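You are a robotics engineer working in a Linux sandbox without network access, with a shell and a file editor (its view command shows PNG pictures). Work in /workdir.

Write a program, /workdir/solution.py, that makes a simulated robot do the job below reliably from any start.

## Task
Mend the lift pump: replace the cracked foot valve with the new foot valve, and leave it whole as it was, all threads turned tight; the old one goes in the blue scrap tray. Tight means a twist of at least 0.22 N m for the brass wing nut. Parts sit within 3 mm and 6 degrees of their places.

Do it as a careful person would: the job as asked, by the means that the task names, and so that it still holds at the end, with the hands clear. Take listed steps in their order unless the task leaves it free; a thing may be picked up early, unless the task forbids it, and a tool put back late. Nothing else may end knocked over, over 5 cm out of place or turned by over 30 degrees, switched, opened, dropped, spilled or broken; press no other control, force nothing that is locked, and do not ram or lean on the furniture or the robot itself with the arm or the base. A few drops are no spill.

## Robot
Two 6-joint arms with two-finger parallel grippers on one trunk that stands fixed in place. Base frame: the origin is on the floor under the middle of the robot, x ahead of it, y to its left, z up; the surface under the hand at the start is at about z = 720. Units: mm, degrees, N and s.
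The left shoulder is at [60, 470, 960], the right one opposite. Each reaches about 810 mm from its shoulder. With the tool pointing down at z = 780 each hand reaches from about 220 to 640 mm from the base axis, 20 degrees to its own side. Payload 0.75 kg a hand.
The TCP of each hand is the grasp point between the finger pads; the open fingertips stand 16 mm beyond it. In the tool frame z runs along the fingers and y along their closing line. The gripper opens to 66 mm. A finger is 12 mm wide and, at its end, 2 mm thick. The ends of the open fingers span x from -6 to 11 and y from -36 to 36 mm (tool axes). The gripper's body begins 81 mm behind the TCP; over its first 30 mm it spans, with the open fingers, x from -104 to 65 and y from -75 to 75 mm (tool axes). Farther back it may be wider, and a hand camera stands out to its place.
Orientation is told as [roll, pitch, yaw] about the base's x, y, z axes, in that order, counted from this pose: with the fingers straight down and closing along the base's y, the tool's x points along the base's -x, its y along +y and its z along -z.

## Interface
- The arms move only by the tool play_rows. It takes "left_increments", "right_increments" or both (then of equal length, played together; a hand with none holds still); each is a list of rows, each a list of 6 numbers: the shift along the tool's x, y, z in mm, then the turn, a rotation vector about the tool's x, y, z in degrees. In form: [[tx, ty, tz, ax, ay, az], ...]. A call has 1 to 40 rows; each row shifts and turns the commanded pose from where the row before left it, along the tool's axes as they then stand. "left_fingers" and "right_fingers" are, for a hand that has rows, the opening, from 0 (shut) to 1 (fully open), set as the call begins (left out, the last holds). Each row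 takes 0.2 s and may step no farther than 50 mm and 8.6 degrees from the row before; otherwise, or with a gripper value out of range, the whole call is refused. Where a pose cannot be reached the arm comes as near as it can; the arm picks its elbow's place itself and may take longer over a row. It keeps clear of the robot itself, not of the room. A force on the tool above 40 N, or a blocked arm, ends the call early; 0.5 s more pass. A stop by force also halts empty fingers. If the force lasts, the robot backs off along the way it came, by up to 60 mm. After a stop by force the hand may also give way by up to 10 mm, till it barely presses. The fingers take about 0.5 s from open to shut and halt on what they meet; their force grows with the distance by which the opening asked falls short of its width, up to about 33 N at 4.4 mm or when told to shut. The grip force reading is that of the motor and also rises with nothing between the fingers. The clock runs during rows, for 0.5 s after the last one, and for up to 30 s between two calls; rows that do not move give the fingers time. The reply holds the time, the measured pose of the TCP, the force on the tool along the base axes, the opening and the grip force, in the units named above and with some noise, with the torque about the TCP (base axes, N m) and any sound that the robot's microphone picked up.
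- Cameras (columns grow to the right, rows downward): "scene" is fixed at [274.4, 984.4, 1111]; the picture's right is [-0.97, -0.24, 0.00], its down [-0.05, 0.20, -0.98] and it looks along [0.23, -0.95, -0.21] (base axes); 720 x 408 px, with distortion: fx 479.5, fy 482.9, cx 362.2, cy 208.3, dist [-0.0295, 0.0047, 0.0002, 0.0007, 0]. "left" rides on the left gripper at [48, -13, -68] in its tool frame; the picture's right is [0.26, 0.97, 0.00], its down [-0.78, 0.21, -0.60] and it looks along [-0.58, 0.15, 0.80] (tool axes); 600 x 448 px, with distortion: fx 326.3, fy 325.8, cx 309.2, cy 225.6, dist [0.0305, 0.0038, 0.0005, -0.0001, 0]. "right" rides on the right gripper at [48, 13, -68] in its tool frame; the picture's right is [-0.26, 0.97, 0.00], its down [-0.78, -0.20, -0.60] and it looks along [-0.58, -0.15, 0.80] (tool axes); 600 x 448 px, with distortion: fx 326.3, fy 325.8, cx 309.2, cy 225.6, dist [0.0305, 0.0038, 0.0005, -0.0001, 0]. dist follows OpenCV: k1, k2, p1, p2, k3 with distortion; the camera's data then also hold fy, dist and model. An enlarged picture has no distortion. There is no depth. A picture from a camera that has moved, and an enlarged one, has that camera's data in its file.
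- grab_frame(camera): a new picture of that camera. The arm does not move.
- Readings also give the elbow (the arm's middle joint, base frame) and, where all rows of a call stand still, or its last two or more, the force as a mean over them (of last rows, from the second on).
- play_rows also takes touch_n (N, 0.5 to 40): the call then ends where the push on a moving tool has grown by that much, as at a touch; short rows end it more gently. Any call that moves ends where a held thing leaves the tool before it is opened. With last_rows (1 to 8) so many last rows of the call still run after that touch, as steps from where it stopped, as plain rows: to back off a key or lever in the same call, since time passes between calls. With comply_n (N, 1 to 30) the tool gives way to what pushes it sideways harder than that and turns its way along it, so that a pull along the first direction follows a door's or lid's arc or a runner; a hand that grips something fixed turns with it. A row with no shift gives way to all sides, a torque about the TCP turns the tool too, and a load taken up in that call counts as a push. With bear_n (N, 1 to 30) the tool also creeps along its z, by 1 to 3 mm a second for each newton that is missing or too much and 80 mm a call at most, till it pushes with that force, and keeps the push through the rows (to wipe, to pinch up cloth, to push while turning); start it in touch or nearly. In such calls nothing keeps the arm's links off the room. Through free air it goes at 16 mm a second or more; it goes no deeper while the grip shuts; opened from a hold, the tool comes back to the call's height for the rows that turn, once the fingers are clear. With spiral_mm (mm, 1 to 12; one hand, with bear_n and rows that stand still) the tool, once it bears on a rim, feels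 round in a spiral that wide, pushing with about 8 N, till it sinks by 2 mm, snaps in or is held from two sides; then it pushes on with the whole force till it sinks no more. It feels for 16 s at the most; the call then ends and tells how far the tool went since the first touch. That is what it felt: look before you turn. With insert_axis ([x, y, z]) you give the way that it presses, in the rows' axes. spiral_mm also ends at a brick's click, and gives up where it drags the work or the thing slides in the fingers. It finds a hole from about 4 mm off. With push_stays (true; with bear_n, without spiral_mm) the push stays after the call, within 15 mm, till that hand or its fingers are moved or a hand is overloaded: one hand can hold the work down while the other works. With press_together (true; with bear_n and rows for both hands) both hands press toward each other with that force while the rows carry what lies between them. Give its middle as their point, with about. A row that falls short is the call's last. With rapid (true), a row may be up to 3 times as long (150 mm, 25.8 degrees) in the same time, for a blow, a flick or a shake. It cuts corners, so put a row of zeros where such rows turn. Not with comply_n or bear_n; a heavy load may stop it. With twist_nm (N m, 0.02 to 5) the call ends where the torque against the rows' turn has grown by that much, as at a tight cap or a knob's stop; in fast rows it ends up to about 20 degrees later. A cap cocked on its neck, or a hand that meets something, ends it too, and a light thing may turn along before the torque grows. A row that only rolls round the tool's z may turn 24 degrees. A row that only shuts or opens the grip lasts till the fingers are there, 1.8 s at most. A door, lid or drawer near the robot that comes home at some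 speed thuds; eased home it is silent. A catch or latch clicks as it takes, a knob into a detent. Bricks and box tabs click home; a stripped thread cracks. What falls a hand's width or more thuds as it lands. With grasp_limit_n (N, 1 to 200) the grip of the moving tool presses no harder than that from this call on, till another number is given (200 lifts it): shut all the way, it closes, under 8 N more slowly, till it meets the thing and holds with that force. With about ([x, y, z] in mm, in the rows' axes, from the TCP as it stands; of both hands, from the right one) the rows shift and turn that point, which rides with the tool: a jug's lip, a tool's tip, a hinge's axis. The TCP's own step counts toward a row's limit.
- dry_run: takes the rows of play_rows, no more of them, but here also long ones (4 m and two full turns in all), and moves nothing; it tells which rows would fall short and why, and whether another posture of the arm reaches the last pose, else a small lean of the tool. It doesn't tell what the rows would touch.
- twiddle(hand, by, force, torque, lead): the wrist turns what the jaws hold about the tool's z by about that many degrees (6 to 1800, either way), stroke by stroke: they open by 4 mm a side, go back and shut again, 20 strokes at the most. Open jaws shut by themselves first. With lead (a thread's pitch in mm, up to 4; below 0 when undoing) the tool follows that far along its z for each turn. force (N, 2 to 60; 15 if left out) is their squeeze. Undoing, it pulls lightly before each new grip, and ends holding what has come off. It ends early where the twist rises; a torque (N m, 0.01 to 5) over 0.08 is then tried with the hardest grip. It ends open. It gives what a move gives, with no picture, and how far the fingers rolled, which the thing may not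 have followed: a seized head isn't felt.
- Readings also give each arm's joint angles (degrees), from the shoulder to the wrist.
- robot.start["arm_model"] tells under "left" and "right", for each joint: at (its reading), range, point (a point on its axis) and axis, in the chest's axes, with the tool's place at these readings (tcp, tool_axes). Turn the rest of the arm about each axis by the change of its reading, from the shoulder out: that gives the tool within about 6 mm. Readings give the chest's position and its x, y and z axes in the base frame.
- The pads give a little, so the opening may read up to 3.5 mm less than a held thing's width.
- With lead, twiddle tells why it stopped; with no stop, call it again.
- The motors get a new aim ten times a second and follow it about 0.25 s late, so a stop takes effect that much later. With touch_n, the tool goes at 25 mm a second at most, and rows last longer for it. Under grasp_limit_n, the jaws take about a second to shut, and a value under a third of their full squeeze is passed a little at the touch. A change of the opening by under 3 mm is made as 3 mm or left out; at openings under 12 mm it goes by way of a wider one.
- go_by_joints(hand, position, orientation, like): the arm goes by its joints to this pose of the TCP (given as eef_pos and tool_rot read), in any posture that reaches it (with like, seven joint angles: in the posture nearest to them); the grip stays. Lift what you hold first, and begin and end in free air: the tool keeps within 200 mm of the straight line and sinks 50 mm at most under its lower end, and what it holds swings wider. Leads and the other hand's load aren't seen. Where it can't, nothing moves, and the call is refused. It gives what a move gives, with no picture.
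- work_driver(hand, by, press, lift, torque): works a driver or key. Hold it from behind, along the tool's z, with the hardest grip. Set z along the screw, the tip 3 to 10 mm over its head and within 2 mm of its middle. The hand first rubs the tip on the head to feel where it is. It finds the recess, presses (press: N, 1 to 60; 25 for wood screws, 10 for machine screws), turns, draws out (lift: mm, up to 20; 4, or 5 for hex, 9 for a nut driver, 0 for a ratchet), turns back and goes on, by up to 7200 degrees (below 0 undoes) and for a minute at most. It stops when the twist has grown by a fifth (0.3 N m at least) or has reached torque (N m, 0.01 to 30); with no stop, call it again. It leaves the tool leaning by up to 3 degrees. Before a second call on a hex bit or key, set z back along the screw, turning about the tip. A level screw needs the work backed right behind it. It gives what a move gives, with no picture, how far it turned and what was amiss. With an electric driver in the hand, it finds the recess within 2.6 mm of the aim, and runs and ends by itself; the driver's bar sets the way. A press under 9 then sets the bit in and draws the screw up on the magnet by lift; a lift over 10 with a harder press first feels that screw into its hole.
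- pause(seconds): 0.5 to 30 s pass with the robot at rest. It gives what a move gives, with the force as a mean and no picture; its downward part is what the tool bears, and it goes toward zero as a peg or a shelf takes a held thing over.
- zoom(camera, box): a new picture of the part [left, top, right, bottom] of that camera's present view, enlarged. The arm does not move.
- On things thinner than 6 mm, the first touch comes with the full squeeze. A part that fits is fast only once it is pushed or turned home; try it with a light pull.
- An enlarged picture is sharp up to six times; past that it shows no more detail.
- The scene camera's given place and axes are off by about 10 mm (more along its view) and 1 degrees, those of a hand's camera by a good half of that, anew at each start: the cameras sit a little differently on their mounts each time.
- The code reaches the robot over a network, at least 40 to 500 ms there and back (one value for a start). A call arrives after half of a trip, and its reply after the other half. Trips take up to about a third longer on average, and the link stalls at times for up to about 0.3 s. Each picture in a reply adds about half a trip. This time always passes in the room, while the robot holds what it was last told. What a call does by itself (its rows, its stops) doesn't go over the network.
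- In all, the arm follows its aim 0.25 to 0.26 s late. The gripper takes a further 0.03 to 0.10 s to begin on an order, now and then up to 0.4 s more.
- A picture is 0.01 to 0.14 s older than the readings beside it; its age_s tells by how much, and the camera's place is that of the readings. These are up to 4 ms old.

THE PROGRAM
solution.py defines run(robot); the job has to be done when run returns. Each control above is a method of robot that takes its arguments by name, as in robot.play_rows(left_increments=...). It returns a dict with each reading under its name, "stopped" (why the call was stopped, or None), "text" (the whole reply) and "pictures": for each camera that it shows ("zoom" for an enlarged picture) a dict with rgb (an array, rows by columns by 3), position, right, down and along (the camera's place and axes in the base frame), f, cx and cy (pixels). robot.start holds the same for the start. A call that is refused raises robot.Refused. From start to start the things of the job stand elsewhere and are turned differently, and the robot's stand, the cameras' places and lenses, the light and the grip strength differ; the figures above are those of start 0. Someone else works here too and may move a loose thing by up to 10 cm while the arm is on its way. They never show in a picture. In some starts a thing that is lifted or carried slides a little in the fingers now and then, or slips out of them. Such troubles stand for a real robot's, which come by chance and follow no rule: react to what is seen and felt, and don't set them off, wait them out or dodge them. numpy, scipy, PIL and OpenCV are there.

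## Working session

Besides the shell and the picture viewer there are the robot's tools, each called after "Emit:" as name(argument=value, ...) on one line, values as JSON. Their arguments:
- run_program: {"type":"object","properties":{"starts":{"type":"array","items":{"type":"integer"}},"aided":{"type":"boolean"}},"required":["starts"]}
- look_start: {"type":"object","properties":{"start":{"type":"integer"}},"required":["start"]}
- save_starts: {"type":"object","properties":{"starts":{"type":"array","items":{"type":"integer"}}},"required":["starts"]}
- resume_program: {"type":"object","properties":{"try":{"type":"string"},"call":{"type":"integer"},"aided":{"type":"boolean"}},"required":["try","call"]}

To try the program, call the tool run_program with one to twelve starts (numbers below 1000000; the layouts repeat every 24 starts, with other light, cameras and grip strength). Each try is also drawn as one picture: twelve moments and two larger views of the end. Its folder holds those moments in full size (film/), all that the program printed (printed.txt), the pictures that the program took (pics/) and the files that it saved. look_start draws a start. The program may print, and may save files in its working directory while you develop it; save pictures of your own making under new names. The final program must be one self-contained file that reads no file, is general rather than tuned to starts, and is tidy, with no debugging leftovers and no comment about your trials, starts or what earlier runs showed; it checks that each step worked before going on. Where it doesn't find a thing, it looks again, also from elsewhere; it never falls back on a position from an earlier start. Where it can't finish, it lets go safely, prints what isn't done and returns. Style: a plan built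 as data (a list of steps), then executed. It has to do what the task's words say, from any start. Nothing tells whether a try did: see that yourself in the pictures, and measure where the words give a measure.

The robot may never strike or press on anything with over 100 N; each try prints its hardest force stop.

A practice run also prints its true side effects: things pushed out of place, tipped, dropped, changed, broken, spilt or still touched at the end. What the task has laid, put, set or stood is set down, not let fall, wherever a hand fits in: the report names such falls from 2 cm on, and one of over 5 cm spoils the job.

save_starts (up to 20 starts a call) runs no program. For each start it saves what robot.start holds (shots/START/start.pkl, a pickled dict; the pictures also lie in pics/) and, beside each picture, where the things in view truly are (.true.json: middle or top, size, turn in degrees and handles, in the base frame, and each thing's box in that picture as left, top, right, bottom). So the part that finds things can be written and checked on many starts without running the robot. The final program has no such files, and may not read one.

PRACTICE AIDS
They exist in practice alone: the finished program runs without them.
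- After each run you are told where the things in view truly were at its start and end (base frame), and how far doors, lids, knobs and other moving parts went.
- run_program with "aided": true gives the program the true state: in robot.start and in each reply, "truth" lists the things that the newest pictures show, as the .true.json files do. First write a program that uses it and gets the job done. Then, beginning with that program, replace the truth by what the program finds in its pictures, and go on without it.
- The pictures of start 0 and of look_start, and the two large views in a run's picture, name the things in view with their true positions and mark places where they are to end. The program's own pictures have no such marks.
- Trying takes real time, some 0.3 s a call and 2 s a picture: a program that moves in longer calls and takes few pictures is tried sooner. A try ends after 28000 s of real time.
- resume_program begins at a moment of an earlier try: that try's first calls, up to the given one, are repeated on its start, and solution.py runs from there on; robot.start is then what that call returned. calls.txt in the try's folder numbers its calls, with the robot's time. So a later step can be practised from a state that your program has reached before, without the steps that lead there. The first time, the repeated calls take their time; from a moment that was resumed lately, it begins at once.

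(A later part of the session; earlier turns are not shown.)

```bash
cd /workdir && cat src/e_arm.py
```

```text
# ---------------------------------------------------------------- the arm

class Trouble(Exception):
    """Something did not work."""


class Slip(Trouble):
    """A part has left the fingers."""


class Cramped(Trouble):
    """The hand has no room for its usual grasp."""


class Chain:
    """The arm's six joints as the robot describes them; the last counts to the left, seen from over the tool."""
    USED = [0, 1, 3, 4, 5, 6]

    def __init__(self, start, hand):
        model, chest = start["arm_model"][hand], np.array(start["chest position"], float)
        self.tool = pose(model["tcp"] + chest, Rot.from_matrix(np.array(model["tool_axes"]).T).as_rotvec(degrees=True))
        self.points, self.axes = np.array(model["point"])[self.USED] + chest, np.array(model["axis"])[self.USED]
        self.signs = np.r_[np.ones(5), -np.sign(self.axes[5] @ self.tool[:3, 2])]
        self.zero, self.ranges = np.array(model["at"])[self.USED] * self.signs, np.array(model["range"])[self.USED]
        self.points[5], self.axes[5] = self.tool[:3, 3], -self.tool[:3, 2]
        self.axes /= norm(self.axes)[:, None]

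    def forward(self, q):
        """The tool's pose and how it moves with each joint, per degree."""
        T, points, axes = np.eye(4), [], []
        turns = Rot.from_rotvec(self.axes * (q - self.zero)[:, None], degrees=True).as_matrix()
        for point, axis, R in zip(self.points, self.axes, turns):
            points.append(apply(T, point))
            axes.append(T[:3, :3] @ axis)
            joint = np.eye(4)
            joint[:3, :3], joint[:3, 3] = R, point - R @ point
            T = T @ joint
        T = T @ self.tool
        return T, np.vstack([np.radians(np.cross(axes, T[:3, 3] - points)).T, np.transpose(axes)])

    def spare(self, q):
        """How many degrees the joints keep from their ends, and the wrist from being straight."""
        return min((q - self.ranges[:, 0]).min(), (self.ranges[:, 1] - q).min(), q[4] * np.cos(np.radians(q[3])) - 8)

    def inverse(self, goal, q):
        for _ in range(20):
            T, J = self.forward(q)
            step = np.linalg.solve(J.T @ J + 1e-4 * np.eye(6), J.T @ gap(T, goal))
            q = q + step / max(1.0, np.abs(step).max() / 20)
            if np.abs(step).max() < 1e-2:
                break
        return q


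class Calibration:
    """A Kalman filter for where the hand and its camera truly are, given the joint readings."""
    STAND, ZEROS, SAG, MOUNT, LOCAL = slice(0, 6), slice(6, 11), slice(11, 14), slice(14, 20), slice(20, 26)
    LOCAL_SPREAD = np.array([0.6, 0.6, 0.6, 0.2, 0.2, 0.2])

    def __init__(self, chain, origin, mount, mount_cov):
        self.chain, self.stand0, self.mount0 = chain, inv(origin), mount
        self.x = np.zeros(26)
        self.cov = np.diag(np.r_[25, 25, 4, 0.3, 0.3, 6, 1, 1.5, 2.5, 2.5, 2.5, 0.4, 0.4, 0.4,
                                 np.zeros(6), self.LOCAL_SPREAD] ** 2)
        self.cov[self.MOUNT, self.MOUNT] = mount_cov
        self.last_q = None

    def stand(self, x=None):
        """The robot's base frame in the world."""
        return nudge((self.x if x is None else x)[self.STAND]) @ self.stand0

    def mount(self, x=None):
        """The camera on the hand."""
        return self.mount0 @ nudge((self.x if x is None else x)[self.MOUNT])

    def tool(self, q, x=None):
        x = self.x if x is None else x
        lever = self.chain.forward(q)[1][2, [1, 2, 4]] / 8
        bent = q + np.r_[0, x[self.ZEROS]]
        bent[[1, 2, 4]] += x[self.SAG] * lever
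        return self.stand(x) @ self.chain.forward(bent)[0] @ nudge(x[self.LOCAL])

    def camera(self, q, x=None):
        return self.tool(q, x) @ self.mount(x)

    def joints(self, goal, q):
        """The readings near q, but with the elbow bent, at which the tool will truly be at the goal."""
        q = np.r_[q[:2], max(q[2], 25), q[3:]]
        for _ in range(3):
            q = self.chain.inverse(self.chain.forward(q)[0] @ inv(self.tool(q)) @ goal, q)
        return q

    def expect(self, q):
        """The camera's pose at these readings, and a root of its covariance."""
        kept = 0.0 if self.last_q is None else np.exp(-0.05 - np.abs(q - self.last_q).max() / 25)
        fade = np.r_[np.ones(20), np.full(6, kept)]
        self.x, self.cov, self.last_q = self.x * fade, self.cov * np.outer(fade, fade), q
        self.cov[self.LOCAL, self.LOCAL] += np.diag(self.LOCAL_SPREAD ** 2) * (1 - kept ** 2)
        camera = self.camera(q)
        self.slopes = np.array([six(inv(camera) @ self.camera(q, self.x + d)) for d in np.eye(26) * 1e-3]).T * 1e3
        self.root = np.linalg.cholesky(self.slopes @ self.cov @ self.slopes.T)
        return camera, self.root

    def learn(self, x, cov):
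        """Takes in what a picture said of the pose last expected, in units of that root."""
        gain = self.cov @ np.linalg.solve(self.root, self.slopes).T
        self.x = self.x + gain @ x
        self.cov = self.cov - gain @ (np.eye(6) - cov) @ gain.T


class Arm:
    """Moves one arm to true poses.

    Each joint is a spring that sticks within a band. Its aim is the wanted reading, plus its droop, plus the
    band in the way it goes, plus the stretch that makes the tool push up or down with the wanted force.
    """
    BAND = np.array([0.33, 0.72, 0.5, 0.12, 0.2, 0.3])
    DROOP = np.array([0.0, -0.75, 0.4, 0.0, -0.45, 0.0])
    STIFFNESS = np.array([43.0, 265.0, 227.0, 20.0, 37.0, 22.0])  # N m a radian
    WRIST, REACH, ROLL = np.array([0.0, 0.0, -200.0]), 592.0, 171.0

    def __init__(self, robot, hand):
        self.robot, self.hand = robot, hand
        self.chain = Chain(robot.start, hand)
        self.heard = []
        self.read(robot.start)
        self.aim, self.droop, self.way, self.load = self.q.copy(), self.DROOP.copy(), np.zeros(6), 0.0
        self.given_mount = inv(self.chain.forward(self.q)[0]) @ View(robot.start["pictures"][hand]).given
        self.calibration = Calibration(self.chain, upright(0, 0, TABLE_Z), self.given_mount, np.eye(6))

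    def read(self, reply):
        self.reply = reply
        self.heard += re.findall(r"heard: (.*)", reply["text"])
        T = np.eye(4)
        T[:3, :3] = Rot.from_euler("xyz", self.reading("tool_rot"), degrees=True).as_matrix()
        T = shifted(T @ DOWN, self.reading("eef_pos"))
        q = self.reading("joint angles")[Chain.USED] * self.chain.signs
        there, J = self.chain.forward(q)
        weight = np.array([0.5, 0.5, 0.5, 0.7, 0.7, 0.7])
        self.q = q + np.linalg.lstsq(np.vstack([J * weight[:, None], np.eye(6)]),
                                     np.r_[gap(there, T) * weight, np.zeros(6)], rcond=None)[0]

    def reading(self, name):
        return np.array(self.reply[f"{self.hand}_{name}"], float)

    @property
    def opening(self):
        return float(self.reading("grip_width"))

    @property
    def tool(self):
        return self.calibration.tool(self.q)

    @property
    def shoulder(self):
        return apply(self.calibration.stand(), self.chain.points[1])

    def picture(self):
        """A new view of the hand's camera, and the joint readings that go with it."""
        view = View(self.robot.grab_frame(camera=self.hand)["pictures"][self.hand])
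        return view, self.chain.inverse(view.given @ inv(self.given_mount), self.q)

    def stretch(self, goal):
        return norm(apply(goal, self.WRIST) - self.shoulder)

    def azimuth(self, point):
        to = np.asarray(point)[:2] - self.shoulder[:2]
        return np.degrees(np.arctan2(to[1], to[0]))

    def roll_at(self, goal):
        """About what the last joint reads at a pose."""
        bias = self.calibration.x[Calibration.ZEROS][-1]
        return wrap(yaw_of(goal) - self.azimuth(apply(goal, self.WRIST)) - bias)

    def can_take(self, goal):
        """Whether the joints keep well clear of their ends at a pose."""
        return self.chain.spare(self.calibration.joints(goal, np.r_[self.q[:3], 0, 80, self.roll_at(goal)])) > 10

    def within_reach(self, goal):
        """The pose, leant outward about the fingertips by as much as the arm needs to reach it."""
        pivot = upright(*apply(goal, TIP), self.azimuth(goal[:3, 3]))
        for _ in range(30):
            excess = self.stretch(goal) - self.REACH
            if excess < 0.02:
                return goal
            goal = pivot @ pose(turn=(0, -min(excess / 3.8, 3), 0)) @ inv(pivot) @ goal
            if lean_of(goal) > 60:
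                break
        raise Trouble("a place is out of reach")

    def play(self, aims, opening=None, **options):
        """Plays rows through these joint aims. Gives why it stopped, if it did."""
        if opening is not None:
            options[f"{self.hand}_fingers"] = float(np.clip(opening / FULL_OPENING, 0, 1))
        last, steps = self.aim, []
        for aim in aims:
            whole = six(inv(self.chain.forward(last)[0]) @ self.chain.forward(aim)[0])
            only_roll = np.abs(aim - last)[:5].max() < 1e-9
            rows = abs(aim - last)[5] / 23 if only_roll else max(norm(whole[:3]) / 45, norm(whole[3:]) / 8)
            steps += list(np.linspace(last, aim, max(1, int(np.ceil(rows))) + 1)[1:])
            last = aim
        poses = [self.chain.forward(q)[0] for q in [self.aim] + steps]
        rows = [np.round(six(inv(a) @ b), 5).tolist() for a, b in zip(poses, poses[1:])]
        for first in range(0, len(rows), 40):
            self.read(self.robot.play_rows(**{f"{self.hand}_increments": rows[first:first + 40]}, **options))
            self.aim = steps[min(first + 40, len(steps)) - 1]
            if self.reply["stopped"]:
                self.aim, self.way = self.q.copy(), np.zeros(6)
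                self.droop = np.clip(self.droop, self.DROOP - 0.5, self.DROOP + 0.5)
                if "left the tool" in self.reply["stopped"]:
                    raise Slip("a part slipped out of the fingers")
                return self.reply["stopped"]
            if "out of reach" in self.reply["text"]:
                self.aim, self.way = self.q + self.offset(self.q), np.zeros(6)
                return "out of reach"
        return None

    def line(self, start, goal, speed):
        """Poses a row apart on the straight way between two.

        The lean keeps its way in the room or turns with the hand, whichever changes it less. Between opposite leans
        the tool comes upright.
        """
        shift, swings = goal[:3, 3] - start[:3, 3], (swing_of(start), swing_of(goal))
        level = [pose(turn=-swing) @ T for swing, T in zip(swings, (start, goal))]
        spin = wrap(yaw_of(level[1]) - yaw_of(level[0]))
        spin += 360 * np.round((self.roll_at(level[1]) - self.roll_at(level[0]) - spin) / 360)
        along, change = min(((turn, apply(upright(0, 0, 0, -turn), swings[1]) - swings[0]) for turn in (0, spin)),
                            key=lambda way: norm(way[1]))
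        dip = ramp(norm(change) - abs(lean_of(goal) - lean_of(start)), 20, 40)
        n = int(np.ceil(max(norm(shift) / (speed * 0.2), abs(spin) / 7.5, norm(change) * (1 + dip) / 3, 1e-3) * 1.3))
        t = np.arange(1, n + 1) / n
        for s in t - 0.3 * np.sin(2 * np.pi * t) / (2 * np.pi):
            swing = apply(upright(0, 0, 0, along * s), swings[0] + change * s) * (1 - dip * np.sin(np.pi * s))
            between = pose(turn=swing) @ upright(0, 0, 0, spin * s) @ level[0]
            between[:3, 3] = start[:3, 3] + shift * s
            yield self.within_reach(between)

    def path(self, goals, speed):
        """Joint readings along straight lines through the goals."""
        path = [self.q]
        for start, goal in zip([self.tool, *goals], goals):
            for between in self.line(start, goal, speed):
                path.append(self.calibration.joints(between, path[-1]))
        if min(map(self.chain.spare, path[1:])) < min(self.chain.spare(self.q), 0) - 1:
            raise Trouble("the joints cannot go that way")
        return path[1:]

    def offset(self, q, lift=0.0):
        """What to add to the readings q to hold them against the droop, the load and this further force."""
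        return self.droop + (self.load + lift) * self.chain.forward(q)[1][2] * 3.283 / self.STIFFNESS

    def follow(self, path, opening=None, learn=0.0, **options):
        """Plays a path of readings. In free air it may learn how far the joints hang back, where that moves the tool."""
        aims, anchor, run = [], self.q.copy(), np.zeros(6)
        for before, q, after in zip([self.q] + path, path, path[1:] + path[-1:]):
            going = np.abs(after - anchor) > 0.1
            way = np.where(going, np.sign(after - anchor), self.way)
            anchor, run = np.where(going, q, anchor), np.where(way == self.way, run, 0) + np.abs(q - before)
            self.way = way
            aims.append(q + self.offset(q) + way * self.BAND)
        stopped = self.play(aims + aims[-1:], opening, **options)
        if not stopped:
            _, effects, ways = np.linalg.svd(self.chain.forward(self.q)[1])
            telling = ways[effects > 0.4]
            self.droop += learn * (run > 0.5) * (telling.T @ telling @ (path[-1] - self.q))
        return stopped

    def move(self, *goals, speed=150.0, opening=None):
        """Goes through the goals in free air."""
        stopped = self.follow(self.path(goals, speed), opening, learn=0.5)
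        if stopped:
            raise Trouble(f"the arm was stopped: {stopped}")
        if norm(self.tool[:3, 3] - self.within_reach(goals[-1])[:3, 3]) > 15:
            raise Trouble("the arm did not get to where it was sent")

    def feel(self, *goals, speed=30.0):
        """Goes through the goals as far as what it touches lets it."""
        return self.follow(self.path(goals, speed))

    def settle(self, goal, within=0.7, tries=3):
        """Comes down on a goal in free air, all joints running, till the readings agree with it."""
        for _ in range(tries):
            off = gap(self.tool, goal)
            if norm(off[:2]) < within and abs(off[2]) < 2 and norm(off[3:]) < 0.8:
                return
            q = self.calibration.joints(goal, self.q)
            back = self.calibration.joints(self.within_reach(raised(goal, 15)), q) - q
            back = np.where(back < -0.05, -1, 1) * np.maximum(np.abs(back), 0.8)
            start = [self.q + (q + back - self.q) * s for s in (0.5, 1)]
            stopped = self.follow(start + [q + back * s for s in (1, 0.85, 0.6, 0.35, 0.15, 0.04, 0)], learn=0.85)
            if stopped:
                raise Trouble(f"the arm was stopped: {stopped}")

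    def touch_up(self, goal):
        """Makes good what the joints' friction has left of a way to a goal, but presses on nothing hard."""
        for _ in range(8):
            off = apply(goal, TIP) - apply(self.tool, TIP)
            if norm(off[:2]) < 1.6 and abs(off[2]) < 1.8:
                return
            J = self.calibration.stand()[:3, :3] @ self.chain.forward(self.q)[1][:3]
            strain, most = J @ (self.aim - self.q - self.offset(self.q)), 1.5 * np.abs(J) @ self.BAND + 2
            slack = (strain * off < 0) & (np.abs(off) > 1.5)
            step = np.clip(strain * ~slack + off, -most, most) - strain
            if norm(step) < 0.7 or self.play([self.aim + np.linalg.pinv(J) @ step] * 2):
                return

    def rub(self, radius):
        """Goes round in a widening spiral and comes back to the middle."""
        tool, turns = self.tool, np.arange(1, 25) / 8
        reach = radius * np.minimum(0.25 + turns / 2.5, (3 - turns) * 2).clip(0, 1)
        goals = [shifted(tool, (r * np.cos(a), r * np.sin(a), 0)) for r, a in zip(reach, 2 * np.pi * turns)]
        self.follow([self.calibration.joints(goal, self.q) for goal in goals])

    def bear(self, lift, rows=3, over=None):
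        """Pulls up (or, below zero, pushes down) with this force from where the tool stands, or plumb over a pose."""
        start = self.tool if over is None else raised(over, self.tool[2, 3] - over[2, 3])
        q = self.calibration.joints(self.within_reach(start), self.q)
        push = self.chain.forward(q)[1][2]
        self.way = np.where(np.abs(push) > 1.5, np.sign(lift * push), 0.0)
        aim = q + self.offset(q, lift) + self.way * self.BAND
        return self.play([*np.linspace(self.aim, aim, rows + 1)[1:], aim])

    def relax(self):
        self.bear(0.0, 1)

    def roll(self, angle, step=23.0, **options):
        """Turns the last joint alone; above zero is to the left, seen from above."""
        n, self.way[5] = int(np.ceil(abs(angle) / step)), np.sign(angle)
        return self.play([self.aim + np.eye(6)[5] * angle * k / n for k in range(1, n + 1)], **options)

    def grip(self, opening, **options):
        self.play([self.aim] * 3, opening, **options)
        return self.opening
```

```bash
cd /workdir && cat src/f_bench.py src/h_falls.py
```

```text
# ---------------------------------------------------------------- knowing where things are

# How far a part may be from where it is thought to be: along and about x, y and z.
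SEATED = np.array([0.7, 0.7, 0.4, 0.3, 0.3, 2.0])
SHIFTED = np.array([1.5, 1.5, 3.0, 1.0, 1.0, 5.0])
ON_ROD = np.array([0.3, 0.3, 0.5, 0.3, 0.3, 12.0])
SLIDING = np.array([0.7, 0.7, 5.0, 0.3, 0.3, 0.0])
ON_TABLE = np.array([10.0, 10.0, 0.0, 0.0, 0.0, 10.0])
FALLEN = np.array([10.0, 10.0, 0.5, 2.5, 2.5, 18.0])
RIDING = np.array([0.4, 0.4, 0.3, 0.3, 0.3, 3.0])
PROPPED = np.array([10.0, 10.0, 2.0, 5.0, 5.0, 15.0])
PERCHED = {"head": np.array([5.0, 5.0, 4.0, 3.0, 3.0, 12.0]), "plunger": np.array([1.0, 1.0, 4.0, 4.0, 4.0, 0.0])}
HANGING = np.array([0.7, 0.7, 3.0, 1.5, 0.5, 2.0])
IN_HAND = np.array([2.0, 0.8, 2.0, 1.0, 2.5, 4.0])  # in the tool's axes, at the fingertips
HAND = "hand"

# The hand keeps out from behind the pump, where the leaflet leans, and off the robot's own stand.
BEHIND_PUMP = np.array([(0.55 * z, y, z) for z in range(0, 340, 14) for y in range(-350, 351, 14)])
OWN_STAND = np.array([(x, y, z) for y in range(-640, 641, 16)
                      for x, z in ((185, 790), (185, 815), (185, 840), (160, 840), (140, 840), (140, 880), (140, 920))])


def play_of(name, T):
    """How far a loose part may be from the way it is thought to rest."""
    if name == "barrel" and T[2, 3] > 10:
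        return PROPPED
    return ON_TABLE if stands(T) else FALLEN


class Bench:
    """Where each part is thought to be: in the world, in the hand, or riding on another part."""

    def __init__(self, arm):
        self.arm, self.carriers = arm, {}
        self.places = {name: seat for name, seat in SEATS.items() if name != "new valve"}

    def where(self, name, places=None, tool=None):
        T, carrier = (places or self.places)[name], self.carriers.get(name)
        if carrier == HAND:
            return (self.arm.tool if tool is None else tool) @ T
        return T if carrier is None else self.where(carrier, places, tool) @ T

    def put(self, name, T, carrier=None):
        """Notes that a part has this pose in the world and from now on moves with the carrier."""
        frame = self.arm.tool if carrier == HAND else self.where(carrier) if carrier else np.eye(4)
        self.places[name], self.carriers[name] = inv(frame) @ T, carrier

    def forget(self, *names):
        for name in names:
            self.places.pop(name, None)
            self.carriers.pop(name, None)

    def riders(self, carrier):
        direct = [name for name, its in self.carriers.items() if its == carrier]
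        return direct + [name for rider in direct for name in self.riders(rider)]

    def with_head(self, name, spread):
        """What is loose when a part is: the head has some play on the barrel that carries it."""
        return {name: spread, **({"head": RIDING} if self.carriers.get("head") == name else {})}

    def fit(self, shot, loose, guess, error, eye=None):
        """Fits the camera and the loose parts, each free by its six spreads, to a picture."""
        view, q = shot
        calibration = self.arm.calibration
        camera, root, mount = calibration.camera(q), calibration.root, calibration.mount()
        known = {**self.places, **guess}
        traced = list(dict.fromkeys([*loose, *(rider for name in loose for rider in self.riders(name)), "base"]))
        names = traced + [name for name in known if name not in traced]
        spreads = np.array([play_of(name, known[name]) if spread is ON_TABLE else spread
                            for name, spread in loose.items()]).reshape(-1, 6)
        pivots = [TIP if loose[name] is IN_HAND else known[name][:3, 3] for name in loose]
        fingers = finger_bodies(mount, self.arm.opening)

        def places(x):
            moves = np.zeros(spreads.shape)
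            moves[spreads > 0] = x[6:] * spreads[spreads > 0]
            return {**known, **{name: pose(pivot + move[:3], move[3:]) @ shifted(known[name], -pivot)
                                for name, move, pivot in zip(loose, moves, pivots)}}

        def bodies(x):
            there, moved = camera @ nudge(root @ x[:6]), places(x)
            tool, from_world = there @ inv(mount), inv(there)
            return [(SHAPES[name], from_world @ self.where(name, moved, tool)) for name in names] + fingers

        x = np.zeros(6 + np.count_nonzero(spreads))
        if eye is not None:
            x[:6] = np.linalg.solve(root, six(inv(camera) @ eye))
        reaches = narrowing(view, norm(apply(bodies(x)[0][1], BOUNDS[names[0]].middle)), error)
        fit = Fit(view, bodies, len(traced), x, reaches)
        fit.names, fit.places, fit.guess = traced, places(fit.x), guess
        fit.own = {name: [traced.index(part) for part in (name, *self.riders(name))] for name in traced}
        return fit

    def look(self, loose, error=4.0, guesses=({},), shot=None, eye=None):
        """Takes in what a picture shows of the loose parts. Gives the names of those that it shows.

        Of several guesses at the first part the best is taken; the first wins if it is good or nearly as good.
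        """
        shot = shot or self.arm.picture()
        calibration, fits = self.arm.calibration, []
        calibration.expect(shot[1])
        for guess in guesses:
            seats = {name: SEATS[name] for name in loose if loose[name] is SEATED}
            fits.append(self.fit(shot, loose, {**seats, **guess}, error, eye))
            own = fits[0].own[fits[0].names[0]]
            if fits[0].share(own) > 0.8:
                break
        fit = max(fits, key=lambda f: f.merit(own) + 3 * (f is fits[0]))
        seen = [name for name in loose if fit.shows(fit.own[name], 0.36 if loose[name] is SEATED else 0.45)
                and not fit.lacks(fit.own[name][:1])]
        if len(seen) < len(loose):
            guess = {name: T for name, T in fit.guess.items() if name in seen}
            fit = self.fit(shot, {name: loose[name] for name in seen}, guess, error, eye)
        if not fit.shows():
            return []
        mount = calibration.mount()
        calibration.learn(fit.x[:6], fit.cov[:6, :6])
        for name in seen:
            in_hand = self.carriers.get(name) == HAND
            self.places[name] = (calibration.mount() @ inv(mount) if in_hand else np.eye(4)) @ fit.places[name]
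        return seen + ["base"] * fit.shows(fit.own["base"])

    def over_tray(self, point):
        return "tray" in self.places and np.all(np.abs(apply(inv(self.where("tray")), point)[:2]) < TRAY)

    def unexplained(self, name, shot):
        """Which pixels show neither the fingers nor a known thing that could be taken for this part."""
        (view, q), calibration = shot, self.arm.calibration
        from_world = inv(calibration.camera(q))
        bodies = [(SHAPES[other], from_world @ self.where(other)) for other in self.places
                  if other != name and other not in self.riders(name)]
        grid = np.stack(np.meshgrid(*(np.arange(1.5, n, 4) for n in view.size)), -1)
        paint = cast(bodies + finger_bodies(calibration.mount(), self.arm.opening), view.rays(grid.reshape(-1, 2)))[1]
        grounds = [NONE, WOOD, PAPER, BLUE, *{GREEN} - {hull.paint for hull in SHAPES[name]}]
        free = np.isin(paint, grounds).reshape(grid.shape[:2]).astype(np.float32)
        return cv2.resize(cv2.erode(free, np.ones((3, 3))), view.rgb.shape[1::-1])

    def shelves(self, name):
        """What a loose part can come to rest on, over the table: the middle and the half size of each top."""
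        plate = (upright(0, 0, PLATE_TOP), PLATE)
        if kind_of(name) in ("nut", "knob"):
            return [plate, (raised(self.where("head"), HEAD_TOP), HEAD)]
        if name == "barrel":
            return [(raised(SEATS[name], 6), np.full(2, FOOT))]
        return [(SEATS[name], np.full(2, 15)), plate] if name in SEATS else []

    def hints(self, name, shot, middle, reach):
        """Where on the table, in the tray or on the pump, within reach of the middle, a part's colours show."""
        camera, marks, places = self.arm.calibration.camera(shot[1]), MARKS.get(name) or MARKS[kind_of(name)], []
        for x, y in spots(shot[0], camera, marks, middle, reach, 3, self.unexplained(name, shot)):
            low = np.array([x, y, 0.0])
            if (np.abs(low[:2]) - PLATE).max() > 0:
                places.append(low + (0, 0, TRAY_FLOOR * (name != "tray" and self.over_tray(low))))
            for shelf, half in self.shelves(name):
                high = low + (camera[:3, 3] - low) * shelf[2, 3] / camera[2, 3]
                in_foot = half is PLATE and norm(high[:2]) < FOOT
                if (np.abs(apply(inv(shelf), high)[:2]) - half).max() < 5 and not in_foot:
                    places.append(high)
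        return places

    def spot(self, name, shot, places, guesses=()):
        """Tries a loose part in these poses, and in all that it may have at each of the places."""
        error, loose = 4 + BOUNDS[name].radius / 4, self.with_head(name, ON_TABLE)
        return any(name in self.look(loose, error, [{name: T} for T in (*guesses, *rests(name, place))], shot)
                   for place in places)

    def obstacles(self, but=()):
        """Points on all that stands about, but for these parts and what the hand carries."""
        skipped = {*but, *self.riders(HAND), *(rider for name in but for rider in self.riders(name))}
        farthest = max(self.where(name)[0, 3] for name in self.places if name not in self.riders(HAND))
        return np.vstack([BEHIND_PUMP + (max(80, farthest + 35), 0, 0), apply(self.arm.calibration.stand(), OWN_STAND),
                          *(apply(self.where(name), SKINS[name]) for name in self.places if name not in skipped)])

    def room(self, tool, opening, points, cargo=()):
        """How near the hand at a pose, and the cargo in it, comes to the points."""
        local = apply(inv(tool), points[norm(points - tool[:3, 3]) < 280])
        beside = np.c_[local[:, 0], np.abs(local[:, 1]) - opening / 2, local[:, 2]]
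        body = HANDS[self.arm.hand]
        lowest = min(apply(tool, hull.points)[:, 2].min() for hull in body)
        return min(lowest, *(hull.distance(local) for hull in body), *(hull.distance(beside) for hull in FINGERS[1]),
                   *(BOUNDS[name].distance(apply(inv(self.where(name, tool=np.eye(4))), local)) for name in cargo))

    def is_narrow(self, tool, opening):
        return self.room(tool, opening, self.obstacles(), self.riders(HAND)) < 11

    def travel(self, goal, opening=None):
        """Goes up as little as needed, across, and down to the goal."""
        arm, points, cargo = self.arm, self.obstacles(), self.riders(HAND)
        start, widest = arm.tool, max(arm.opening, opening or 0)
        for height in max(start[2, 3], goal[2, 3]) + np.arange(0, 330, 15):
            up, over = raised(start, height - start[2, 3]), raised(goal, height - goal[2, 3])
            if all(self.room(T, widest, points, cargo) > 12 for T in arm.line(up, over, 100)):
                break
        else:
            raise Trouble("the hand finds no free way")
        if height > start[2, 3] and self.is_narrow(start, arm.opening):
            arm.move(up, speed=70)
            up = arm.tool
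        if height > goal[2, 3] and self.is_narrow(goal, opening or arm.opening):
            arm.move(up, over, opening=opening)
            arm.settle(arm.within_reach(over), 1.0)
            arm.move(goal, speed=60)
        else:
            arm.move(up, over, goal, opening=opening)


# ---------------------------------------------------------------- after a trouble

BY_THE_NECK = Grip(91, 3, 55, FULL_OPENING, 64, 5.5)
SQUARE_AT = {"head": (0, 0, 6), "plunger": (0, 0, 131)}


class Rescuer(Handler):
    """Gets ready to try a step again. Barrel, plunger and head travel as one, and a fall can part them."""
    scattered = False

    def recover(self, trouble, afresh):
        """Frees the hand and finds what has left it. A part that is still held is kept, unless the step begins afresh."""
        name = self.held
        at_barrel = self.grip == GRIPS["barrel"] and self.head_rides()
        if name == "barrel" and at_barrel and self.has_only_head():
            self.scattered = True
            self.leave_head()
        else:
            self.free_hand(trouble, keep=not (afresh or self.scattered))
        if name == "head":
            self.bench.forget(name)
        if self.scattered or at_barrel and not self.held:
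            self.gather()
        elif name and not self.held:
            self.locate(name)

    def head_rides(self):
        return self.bench.carriers.get("head") == "barrel"

    def has_only_head(self):
        """Whether the barrel has slid out of the fingers and left its head between their tips; if so, notes it."""
        bench = self.bench
        before, head = (dict(bench.places), dict(bench.carriers)), bench.where("head")
        self.note_fall("barrel")
        bench.put("head", head, HAND)
        sunk = [{"head": shifted(bench.places["head"], (0, 0, depth))} for depth in range(0, 36, 5)]
        if self.grips() and "head" in bench.look({"head": IN_HAND}, 6, sunk) and apply(inv(bench.places["head"]), TIP)[2] > -3:
            return True
        bench.places, bench.carriers = before
        return False

    def leave_head(self):
        """Lets the head go if it is still on the plunger's rod, and otherwise lays it on the table."""
        arm, bench = self.arm, self.bench
        arm.load = GRIPS["head"].weight
        if self.sight("barrel") and norm(gap(bench.where("head"), bench.where("barrel") @ ON_BARREL["head"])[:3]) < 20:
            bench.put("head", bench.where("head"), "barrel")
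            return self.back_off()
        arm.feel(raised(arm.tool, 55))
        self.lay_aside()

    def survey(self):
        """Finds the barrel by itself, then its head on the plunger's rod or, failing that, on the table."""
        bench = self.bench
        aside = "head" in bench.places and not self.head_rides()
        if not aside:
            bench.forget("head")
        bench.places["plunger"] = ON_BARREL["plunger"]
        self.find("barrel")
        shots = list(self.side_views("barrel"))
        if not any([self.sight("barrel", shot) for shot in shots]):
            raise Trouble("the pictures of the barrel do not agree")
        if not aside:
            bench.put("head", bench.where("barrel") @ ON_BARREL["head"], "barrel")
            if any([self.sight("head", shot) for shot in shots]):
                return
            bench.forget("head")
        for shot in shots:
            self.sight("plunger", shot)
        if not aside:
            self.find("head")

    def gather(self):
        """Sees to it that the barrel stands, with its plunger straight and its head square on it."""
        self.scattered = True
        for _ in range(8):
            self.survey()
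            top = "head" if self.head_rides() else "plunger"
            if not stands(self.bench.where("barrel")):
                self.stand_barrel_up()
            elif not (self.is_square(top) or self.in_seat("head")):
                self.square(top)
            elif top != "head":
                self.put_head_on()
            else:
                self.scattered = False
                return
        raise Trouble("the barrel and its head could not be brought together")

    def neck_grasp(self):
        """A grasp of the fallen barrel between its spout and its head; best with the camera toward its lower end."""
        there, points, rated = self.bench.where("barrel"), self.bench.obstacles(["barrel"]), []
        neck, heading = apply(there, (0, 0, BY_THE_NECK.tips)), np.degrees(np.arctan2(there[1, 2], there[0, 2]))
        for turn, lean in ((0, 0), (-8, 0), (8, 0), (-16, 0), (16, 0), (180, 0), (180, 20)):
            tool = self.arm.within_reach(hand_at(*neck, heading + turn, lean, BY_THE_NECK.forward)) @ pose((0, 0, 6))
            ease = min(self.ease(tool @ pose((0, 0, -back)), FULL_OPENING, points) for back in (0, 40, 80))
            rated.append((min(3 * ease, 15) - np.sqrt(abs(turn)), tool, (BY_THE_NECK, inv(there) @ tool)))
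        return self.most_promising(rated, "take the barrel")

    def stand_barrel_up(self):
        """Lifts the fallen barrel top first, so that its head stays on, and turns the hand on its side with it."""
        arm, bench, name = self.arm, self.bench, "barrel"
        self.close_in(name, self.neck_grasp)
        self.shut_on(name)
        self.hold(name)
        if self.head_rides():
            bench.forget("head")
        tilt = 20 * bench.places[name][0, 2]
        tilted = arm.tool @ swivelled(np.eye(4), (0, tilt, 0))
        arm.move(raised(tilted, 35), raised(tilted, 70), speed=60)
        self.check_hold()
        place = self.most_upright(name, self.free_place(name, 20))
        over = self.tool_for(name, raised(place, 50))
        bench.travel(hand_at(*apply(over, TIP), yaw_of(over), tilt, TIP[0]))
        self.set_down(name, place)

    def is_square(self, name):
        T = self.bench.places[name]
        return norm(apply(T, SQUARE_AT[name])[:2]) < 2.2 and abs(wrap(yaw_of(T), 180)) < 5

    def square(self, name):
        """Brings the head by its gland, or the bare plunger by its rod, back to the middle of the barrel."""
        arm, bench = self.arm, self.bench

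        def proper():
            return bench.where("barrel") @ upright(0, 0, bench.places[name][2, 3])

        self.reach_for(name, [proper()], 0)
        T = proper()
        self.hold(name)
        goal = self.tool_for(name, T)
        bench.put(name, T, "barrel")
        arm.feel(goal)
        arm.touch_up(goal)
        self.back_off()

    def put_head_on(self):
        """Takes the head from the table and lowers it over the plunger's rod."""
        arm, bench, name = self.arm, self.bench, "head"
        seat = bench.where("barrel") @ ON_BARREL[name]
        rod_end = apply(inv(seat) @ bench.where("plunger"), SQUARE_AT["plunger"])
        over = seat @ pose(rod_end + (0, 0, 7))
        self.pick_up(name, [seat])
        bench.travel(self.tool_for(name, raised(over, 12)))
        self.line_up(name, over, 1.0)
        arm.feel(raised(arm.tool, -12), speed=20)
        arm.rub(2.5)
        over_rods = 0 if self.is_loose("barrel") else ROD_TOP - seat[2, 3]
        arm.feel(self.tool_for(name, raised(seat, over_rods)), speed=20)
        bench.put(name, bench.where(name), "barrel")
        self.back_off()
```

```bash
cd /workdir && cat src/g_hand.py
```

```text
# ---------------------------------------------------------------- handling parts

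class Grip(NamedTuple):
    tips: float  # height of the fingertips over the part's underside
    forward: float  # where the part's axis lies on the x of an upright tool
    width: float
    opening: float
    approach: float  # how far over the grip the fingers are clear of the part
    weight: float = 0.0
    yaws: tuple = tuple(range(0, 360, 15))


GRIPS = {
    "knob": Grip(18, 3, 34.5, 60, 24),
    "plunger": Grip(119, 3, 9, 34, 17),
    "head": Grip(14, 3, 24.5, 44, 20, 1.5),
    "nut": Grip(5, 0, 17.3, 49, 22, yaws=(90, 270)),
    "barrel": Grip(79, 3, 55, FULL_OPENING, 40, 5.5, (60, 120, 240, 300)),
    "valve": Grip(13, 3, 20.5, 33, 16, yaws=tuple(range(0, 360, 5))),
}
LEANING_ON_NUT = GRIPS["nut"]._replace(tips=3, forward=3, opening=34)
# For a part that lies anyhow: the height on its axis at which it is widest, and how far off the fingers are clear of it.
WAISTS = {"knob": (25, 36), "nut": (17, 28), "valve": (2, 44)}
SEARCH_PLACES = np.array([(-170, 40), (-110, -260), (-110, 230), (-230, -120), (20, 170), (20, -170)])
STAND_OFF = {"barrel": 60}  # how much higher and farther off than usual a part is looked at
LEANS = (0, -6, -12, -16, -20, -24, -28)


def hand_at(x, y, tips, yaw, lean=0.0, forward=0.0):
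    """The tool's pose with its fingertips at this height, leant about their closing line."""
    return upright(x, y, tips, yaw) @ pose(turn=(0, lean, 0)) @ DOWN @ pose((-forward, 0, -TIP[2]))


def grasp_of(name, yaw, lean):
    """The tool's pose in a part's own frame."""
    grip = LEANING_ON_NUT if lean and kind_of(name) == "nut" else GRIPS[kind_of(name)]
    return hand_at(0, 0, grip.tips, yaw, lean, grip.forward)


def swivelled(T, turn):
    """A pose in the hand, turned about the fingertips."""
    return pose(TIP, turn) @ shifted(T, -TIP)


def any_way_round(T):
    return [T @ upright(0, 0, 0, yaw) for yaw in range(0, 360, 5)]


class Handler:
    """Finds, takes, carries and places parts."""

    def __init__(self, arm):
        self.arm, self.bench, self.grip = arm, Bench(arm), GRIPS["knob"]

    @property
    def held(self):
        return next(iter(self.bench.riders(HAND)), None)

    def grips(self):
        """Whether the fingers are as far apart as the part between them is wide."""
        return abs(self.arm.opening - self.grip.width) < 4

    def is_loose(self, name):
        """Whether a part is neither on the pump nor in the hand."""
        there = self.bench.where(name)
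        return name not in SEATS or name != self.held and (norm(gap(there, SEATS[name])[:2]) > 12 or not stands(there))

    def in_seat(self, name, within=2.5):
        """Whether a part sits within so many mm of its seat, barrel and head within twice as many degrees."""
        if name not in self.bench.places or name in self.bench.riders(HAND):
            return False
        off = gap(self.bench.where(name), SEATS[name])
        return norm(off[:3]) < within and (name not in ("barrel", "head") or abs(off[5]) < 2 * within)

    def anchors(self):
        """The pump's parts that are in their seats; they help to tell where the camera is."""
        return {name: SEATED for name in ("head", "barrel") if self.in_seat(name, 6)}

    # ---- seeing

    def watch(self, name, point, tips, yaws=range(0, 360, 30)):
        """Takes a picture, from this height, of a place where a part may be."""
        points, off = self.bench.obstacles(), STAND_OFF.get(name, 0)
        views = [hand_at(point[0], point[1], tips + off, yaw, forward=-back - off) for yaw in yaws for back in (55, 120)]
        best = max(views, key=lambda T: self.ease(T, self.arm.opening, points, self.bench.riders(HAND), 0.1))
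        self.bench.travel(best, None if self.held else FULL_OPENING)
        return self.arm.picture()

    def find(self, name):
        """Seeks a loose part: where it was last, wherever its colours show, and all over the space by the pump."""
        ahead, visited = list(SEARCH_PLACES), []
        if name in self.bench.places:
            last = self.bench.where(name)[:2, 3]
            ahead = [last, *sorted(ahead, key=lambda place: norm(place - last))]
        ahead *= 2
        while ahead and len(visited) < 18:
            place = ahead.pop(0)
            again = any(norm(place - other) < 30 for other in visited)
            visited.append(place)
            try:
                shot = self.watch(name, place, 260, (-90, 90)) if again else self.watch(name, place, 170)
            except Slip:
                raise
            except Trouble:
                continue
            hints = [hint for hint in self.bench.hints(name, shot, place, 330) if hint[0] < 170]
            if self.bench.spot(name, shot, hints):
                return
            ahead = [hint[:2] for hint in hints[:1] if all(norm(hint[:2] - other) > 40 for other in visited)] + ahead
        raise Trouble(f"the {name} is nowhere to be seen")

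    def sight(self, name, shot=None):
        """Looks for a part at or near its known place."""
        bench, shot = self.bench, shot or self.arm.picture()
        there = bench.where(name)
        if bench.carriers.get(name) == "barrel":
            guesses = [{}, *({name: T} for T in PERCHES[name])]
            return name in bench.look({name: PERCHED[name], "barrel": ON_TABLE}, 8, guesses, shot)
        if self.is_loose(name):
            place = (*middle_of(name, there)[:2], apply(there, SKINS[name])[:, 2].min())
            return bench.spot(name, shot, [place], [there]) or bench.spot(name, shot, bench.hints(name, shot, place, 130))
        if kind_of(name) == "nut":
            on_rod = upright(*SEATS[name][:2, 3], there[2, 3], yaw_of(there))
            guesses = [{name: on_rod @ upright(0, 0, 0, yaw)} for yaw in (0, -25, 25, -55, 55, 90)]
            return name in bench.look({name: ON_ROD, **self.anchors()}, 3, guesses, shot)
        anchors = {other: SEATED for other in self.anchors() if other not in (name, *bench.riders(name))}
        if name in ("plunger", "knob"):
            heights = [there[2, 3] - SEATS[name][2, 3], *np.linspace(0, PLUNGER_STROKE, 7)]
            return name in bench.look({name: SLIDING, **anchors}, 4, [{name: raised(SEATS[name], h)} for h in heights], shot)
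        guesses = [{}] + [{name: there @ upright(0, 0, 0, yaw)} for yaw in (-9, 9) if name == "barrel"]
        return name in bench.look({name: SEATED if self.in_seat(name, 6) else SHIFTED, **anchors}, 4, guesses, shot)

    def side_views(self, name):
        """Pictures of a part's known place from its right and from its left, each taken when it is asked for."""
        x, y, z = middle_of(name, self.bench.where(name))
        return (self.watch(name, (x, y), max(170, z + 100), (45 * side, 75 * side)) for side in SIDES)

    def locate(self, name):
        """Looks for a part from where the hand is; then, if it should be on the pump, from two sides; then all over."""
        if self.sight(name):
            return
        if self.is_loose(name) or not any(self.sight(name, shot) for shot in self.side_views(name)):
            if kind_of(name) not in HEADINGS or self.bench.carriers.get(name):
                raise Trouble(f"the {name} is not seen")
            self.find(name)

    def is_home(self, name, within=2.5):
        self.locate(name)
        return self.in_seat(name, within)

    def check_hold(self, others=None):
        """Measures how the held part sits in the fingers."""
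        bench, name = self.bench, self.held
        loose = {**bench.with_head(name, IN_HAND), **(others or {})}
        swung = [{name: swivelled(bench.places[name], (0, angle, 0)) @ upright(0, 0, 0, spin)}
                 for spin in ((0, -22, 22) if kind_of(name) == "nut" else [0]) for angle in (0, -12, 12, -24, 24)]
        if not (self.grips() and (name in bench.look(loose, 4) or name in bench.look(loose, 8, swung))):
            raise Trouble(f"the {name} is not in the fingers as it should be")

    # ---- choosing

    def ease(self, tool, opening, points, cargo=(), strain=3.0):
        """How well the hand fits at a pose: its room in mm, less for a long reach or a far turn of the wrist."""
        arm, roll = self.arm, self.arm.roll_at(tool)
        return (min(self.bench.room(tool, opening, points, cargo), 22) - strain * max(0, arm.stretch(tool) - arm.REACH + 2)
                - 3 * max(0, abs(roll) - 160) - 0.01 * abs(roll) - 0.015 * abs(roll - arm.q[5]))

    def upright_grasp(self, name, destinations=(), rise=30.0):
        """The most upright grasp that has room, and reach to rise this far, here and at one of the destinations."""
        grip, points, there = GRIPS[kind_of(name)], self.bench.obstacles([name]), self.bench.where(name)

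        def ease(tool):
            return min(self.ease(raised(tool, height), grip.opening, points) for height in (0, rise))

        rated = [(-99, -99, None)]
        for lean in LEANS:
            grasps = sorted((grasp_of(name, yaw, lean) for yaw in grip.yaws), key=lambda G: -ease(there @ G))
            for G in grasps[:1 if len(grip.yaws) > 4 else 4]:
                if self.is_loose(name) and not self.arm.can_take(there @ G):
                    continue
                both = min(ease(there @ G), max(max(ease(T @ G) for T in destinations or [there]), -4))
                hides_spout = name == "barrel" and G[0, 0] > 0
                rated.append((min(both, 8) + 0.02 * both - 0.12 * abs(lean) - 2 * hides_spout, ease(there @ G), G))
            if max(entry[0] for entry in rated) > 5:
                break
        _, room, grasp = max(rated, key=lambda entry: entry[0])
        if room < (1 if self.is_loose(name) and kind_of(name) in WAISTS else -6):
            raise Cramped(f"the hand has no room at the {name}")
        return grip, grasp

    def most_promising(self, rated, what):
        """Of (rating, tool pose, thing), the thing with the best rating whose pose the joints can take."""
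        for rating, tool, thing in sorted(rated, key=lambda entry: -entry[0]):
            if rating > -25 and self.arm.can_take(tool) and self.arm.can_take(raised(tool, 40)):
                return thing
        raise Trouble(f"the hand has no room to {what}")

    def rough_grasp(self, name):
        """Any grasp that has room; best, on a fallen part, is one across its axis and leant the way it has fallen."""
        (waist, approach), points, there = WAISTS[kind_of(name)], self.bench.obstacles([name]), self.bench.where(name)
        body, tilt, rated = apply(there, SKINS[name]), tilt_of(there), []
        heading = np.degrees(np.arctan2(there[1, 2], there[0, 2])) if 25 < tilt < 155 else yaw_of(there)
        for turn in range(0, 360, 30):
            across = not stands(there) and (turn % 180 == 0 or tilt > 155 and kind_of(name) != "nut")
            point = apply(there, (0, 0, waist)) if across else middle_of(name, there)
            for lean in range(-42, 43, 7):
                tool = hand_at(*point, heading + turn, lean, 3) @ pose((0, 0, 8))
                tool = raised(tool, max(0, body[:, 2].min() - 1 - apply(tool, FINGERS[1][0].points)[:, 2].min()))
                local = apply(inv(tool), body)
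                opening = min(FULL_OPENING, 2 * np.abs(local[np.abs(local[:, 0] - 3) < 14, 1]).max() + 16)
                ease = min(self.ease(tool @ pose((0, 0, -back)), opening, points) for back in (0, approach + 25))
                gain = -50 - abs(lean) / 4 if not across else abs(lean) if tilt > 155 else lean * np.cos(np.radians(turn))
                rating = min(3 * ease, 12 + 0.1 * ease) + 0.2 * min(gain, max(tilt - 55, 0))
                rated.append((rating, tool, (Grip(waist, 3, np.nan, opening, approach), inv(there) @ tool)))
        return self.most_promising(rated, f"take the {name}")

    def most_upright(self, name, place):
        """The most nearly upright pose in which the hand can bring the held part to a place; the barrel stands or lies."""
        points, rated = self.bench.obstacles(), []
        for yaw in range(0, 360, 20):
            for lean in range(-96 if name == "barrel" else -48, 49, 6):
                T = resting(name, hand_at(0, 0, 0, yaw, lean) @ self.bench.places[name], place)
                if name == "barrel" and abs(wrap(tilt_of(T), 90)) > 8:
                    continue
                tool = self.tool_for(name, T)
                next_grasp = hand_at(*place[:2], 15, yaw, -0.8 * lean)
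                ease = min(self.ease(G, self.grip.opening, points) for G in (tool, tool if stands(T) else next_grasp))
                rated.append((min(3 * ease, 15 + 0.1 * ease) - 0.15 * tilt_of(T) - 0.02 * abs(lean), tool, T))
        return self.most_promising(rated, f"stand the {name} up")

    def elbow_room(self, name, places):
        """How much more room than the hand needs a part has at each of these places, and leaves to all other things."""
        bench = self.bench
        points = np.vstack([apply(bench.where(other), SKINS[other])[::3] for other in bench.places
                            if other != name and other not in bench.riders(name)])
        need = np.where(points[:, 2] > 70, 105, 55) + {"barrel": 50, "head": 50}.get(name, 0)
        return np.array([(norm(points[:, :2] - place) - need).min() for place in places])

    def free_place(self, name, margin=0.0):
        """A place on the table near the pump with elbow room, well within the arm's reach."""
        arm, rated = self.arm, []
        places = [(x, y) for x in range(-260, 1, 20) for y in range(-260, 301, 20)]
        for (x, y), room in zip(places, self.elbow_room(name, places)):
            ahead = apply(inv(arm.calibration.stand()), (x, y, 0))[0]
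            stretch = arm.stretch(hand_at(x, y, 200 if name == "barrel" else 100, 0))
            spare = min(min(room, ahead - 310, arm.REACH - 25 - stretch) - margin, stretch - 290)
            rated.append((min(spare, 15) * 4 - 0.5 * np.hypot(x, y), x, y))
        return np.array([*max(rated)[1:], 0.0])

    def tool_for(self, name, T):
        """The tool's pose that gives the held part, or one that rides on it, this pose."""
        return T @ inv(self.bench.where(name, tool=np.eye(4)))

    def easiest(self, name, poses, strain=3.0):
        points = self.bench.obstacles()
        return max(poses, key=lambda T: self.ease(self.tool_for(name, T), self.grip.opening, points, strain=strain))

    # ---- taking

    def adjust(self, goal, within, name):
        """Moves the hand a short way to a goal over a part, as exactly as the room about it allows."""
        arm, bench = self.arm, self.bench
        goal = arm.within_reach(goal)
        if bench.room(raised(goal, 15), arm.opening, bench.obstacles([name]), bench.riders(HAND)) > 11:
            return arm.settle(goal, within)
        for _ in range(3):
            off = gap(arm.tool, goal)
            if norm(off[:2]) > max(within, 1.2) or abs(off[2]) > 2:
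                arm.move(goal, speed=40)

    def close_in(self, name, choose):
        """Brings the open fingers round a part, looking twice on the way. `choose` gives the grip and the grasp."""
        arm, bench = self.arm, self.bench
        stood = stands(bench.where(name))

        def hover(height):
            tool = bench.where(name) @ grasp
            return raised(tool, height) if grip in GRIPS.values() or not self.is_loose(name) else tool @ pose((0, 0, -height))

        def is_still_there(within):
            before = hover(0)
            self.locate(name)
            if stands(bench.where(name)) != stood:
                raise Trouble(f"the {name} does not lie as it seemed to")
            off = gap(before, hover(0))
            return norm(off[:3]) < within and norm(off[3:]) < 20 and norm(gap(arm.tool, before)[:3]) < grip.approach + 45

        for _ in range(6):
            grip, grasp = choose()
            self.grip = grip
            bench.travel(hover(grip.approach + 25), grip.opening)
            if is_still_there(20):
                self.adjust(hover(grip.approach), 1.5, name)
                if is_still_there(5):
                    self.adjust(hover(grip.approach), 1.2, name)
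                    arm.feel(hover(0), speed=40)
                    return arm.touch_up(hover(0))
        raise Trouble(f"the hand could not be lined up with the {name}")

    def shut_on(self, name):
        self.arm.grip(0)
        if not self.grips():
            raise Trouble(f"the fingers missed the {name}")

    def hold(self, name):
        """Notes that the part is in the hand, midway between the fingers, which square it if it is nearly so."""
        self.bench.put(name, self.bench.where(name), HAND)
        T = self.bench.places[name]
        if abs(T[1, 2]) < 0.4:
            T = swivelled(T, np.degrees(np.cross(T[:3, 2], T[:3, 2] * (1, 0, 1))))
        self.bench.places[name] = shifted(T, (0, -middle_of(name, T)[1], 0))
        self.arm.load = self.grip.weight

    def reach_for(self, name, destinations=(), rise=30.0):
        """Shuts the fingers on a part that stands upright."""
        self.close_in(name, lambda: self.upright_grasp(name, destinations, rise))
        self.shut_on(name)

    def is_handy(self, name):
        """Whether a part stands upright where the hand has room for it."""
        try:
            return stands(self.bench.where(name)) and bool(self.upright_grasp(name))
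        except Cramped:
            return False

    def make_handy(self, name):
        """Brings a loose part into the open and stands it up: it is taken leaning one way and set down leaning the other."""
        for _ in range(7):
            if kind_of(name) not in WAISTS or not self.is_loose(name) or self.is_handy(name):
                return
            self.close_in(name, lambda: self.rough_grasp(name))
            if 3 < self.arm.grip(0) < self.grip.opening - 4:
                self.hold(name)
                self.arm.move(raised(self.arm.tool, 35), speed=60)
                self.lay_aside()
            else:
                self.back_off()
            self.locate(name)
        raise Trouble(f"the {name} could not be stood up in the open")

    def suits(self, name, destinations):
        """Whether the hand, as it holds a part, has room to bring it to one of these poses."""
        points = self.bench.obstacles()
        return any(self.ease(self.tool_for(name, T), self.grip.opening, points) > 4 for T in destinations)

    def pick_up(self, name, destinations=(), rise=30.0):
        """Lifts a part, unless it is in the hand already. A hold that suits no destination is changed in the open."""
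        for last in (False, True):
            if self.held != name:
                self.make_handy(name)
                self.reach_for(name, destinations, rise)
                self.hold(name)
                self.arm.move(raised(self.arm.tool, 28), speed=60)
            self.check_hold()
            if last or not destinations or self.suits(name, destinations):
                return
            self.park(name)

    # ---- placing

    def back_off(self):
        """Opens the fingers and draws them clear of the part. Empty ones, which could jam, open afterward."""
        arm, way = self.arm, self.grip.approach + 12
        arm.load = 0.0
        arm.relax()
        if arm.opening > 3 and arm.grip(self.grip.opening) < self.grip.opening - 4:
            arm.grip(arm.opening - 3)
        if lean_of(arm.tool) < 55:
            arm.move(raised(arm.tool, way), speed=60)
        else:
            arm.move(arm.tool @ pose((0, 0, -way)), speed=60)
            arm.move(hand_at(*apply(arm.tool, TIP)[:2], 200, yaw_of(arm.tool)))
        if arm.opening < self.grip.opening - 4:
            arm.grip(self.grip.opening)

    def set_down(self, name, place, by_sight=True):
        """Lowers the held part till it rests in this pose, and lets it go."""
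        arm, bench = self.arm, self.bench
        floor = apply(place, SKINS[name])[:, 2].min()
        bench.travel(self.tool_for(name, raised(place, 36)))
        if by_sight:
            self.check_hold()
        arm.move(self.tool_for(name, raised(place, 10)), speed=60)
        sunk = raised(arm.tool, floor - 5 - apply(bench.where(name), SKINS[name])[:, 2].min())
        arm.load = 0.0
        arm.feel(sunk)
        there = bench.where(name)
        turn = upright(0, 0, 0, yaw_of(there)) if stands(place) else there
        bench.put(name, resting(name, turn, (*middle_of(name, there)[:2], floor)))
        self.back_off()

    def park(self, name):
        """Sees to it that a part which is off the pump stands on the table, the barrel in nothing's way."""
        if name == "barrel" and self.held != name and self.elbow_room(name, [self.bench.where(name)[:2, 3]]) < -30:
            self.pick_up(name)
        if self.held == name:
            self.set_down(name, self.easiest(name, any_way_round(pose(self.free_place(name)))))
        self.locate(name)
        self.make_handy(name)

    def line_up(self, name, T, within, others=None):
        """Brings the held part to a pose in free air, by sight."""
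        for _ in range(4):
            self.check_hold(others)
            off = gap(self.bench.where(name), T)
            if norm(off[:2]) < within and abs(off[2]) < 2.5 and norm(off[3:]) < 1.5:
                return
            self.adjust(self.tool_for(name, T), within * 0.7, name)

    def insert(self, name, seat, force, within):
        """Lowers the held part to its seat and presses on it. Tells whether it is down, to within this height."""
        arm, bench = self.arm, self.bench
        if arm.feel(raised(arm.tool, seat[2, 3] - bench.where(name)[2, 3]), speed=20):
            raise Trouble(f"something is in the way of the {name}")
        arm.bear(-force - arm.load)
        self.check_hold(self.anchors())
        off = gap(seat, bench.where(name))
        return -3 < off[2] < within and norm(off[:2]) < 3.5

    def lay_aside(self):
        """Sets the held part down at a free place, as nearly upright as the hand can."""
        name = self.held
        self.set_down(name, self.most_upright(name, self.free_place(name, 45)), by_sight=False)

    def rises(self):
        """Lifts the hand a little. Tells whether what it holds has let it."""
        before = self.arm.tool
        self.arm.feel(raised(before, 22))
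        return self.arm.tool[2, 3] > before[2, 3] + 7

    def note_fall(self, name):
        """Notes that a part is no longer in the hand but somewhere below it."""
        there = self.bench.where(name)
        seated = norm(gap(there, SEATS[name])[:2]) < 12
        height = THREAD_TOP if kind_of(name) == "nut" else SEATS[name][2, 3]
        self.bench.put(name, upright(*there[:2, 3], height if seated else 0, yaw_of(there)))

    def free_hand(self, trouble, keep):
        """Gets the hand clear after a trouble. A part that it still holds well it may keep; one stuck fast it leaves."""
        if not self.held:
            self.back_off()
        elif self.arm.opening < 3 or isinstance(trouble, Slip) or not self.rises():
            self.note_fall(self.held)
            self.back_off()
        elif not (keep and self.grips()):
            self.lay_aside()
```

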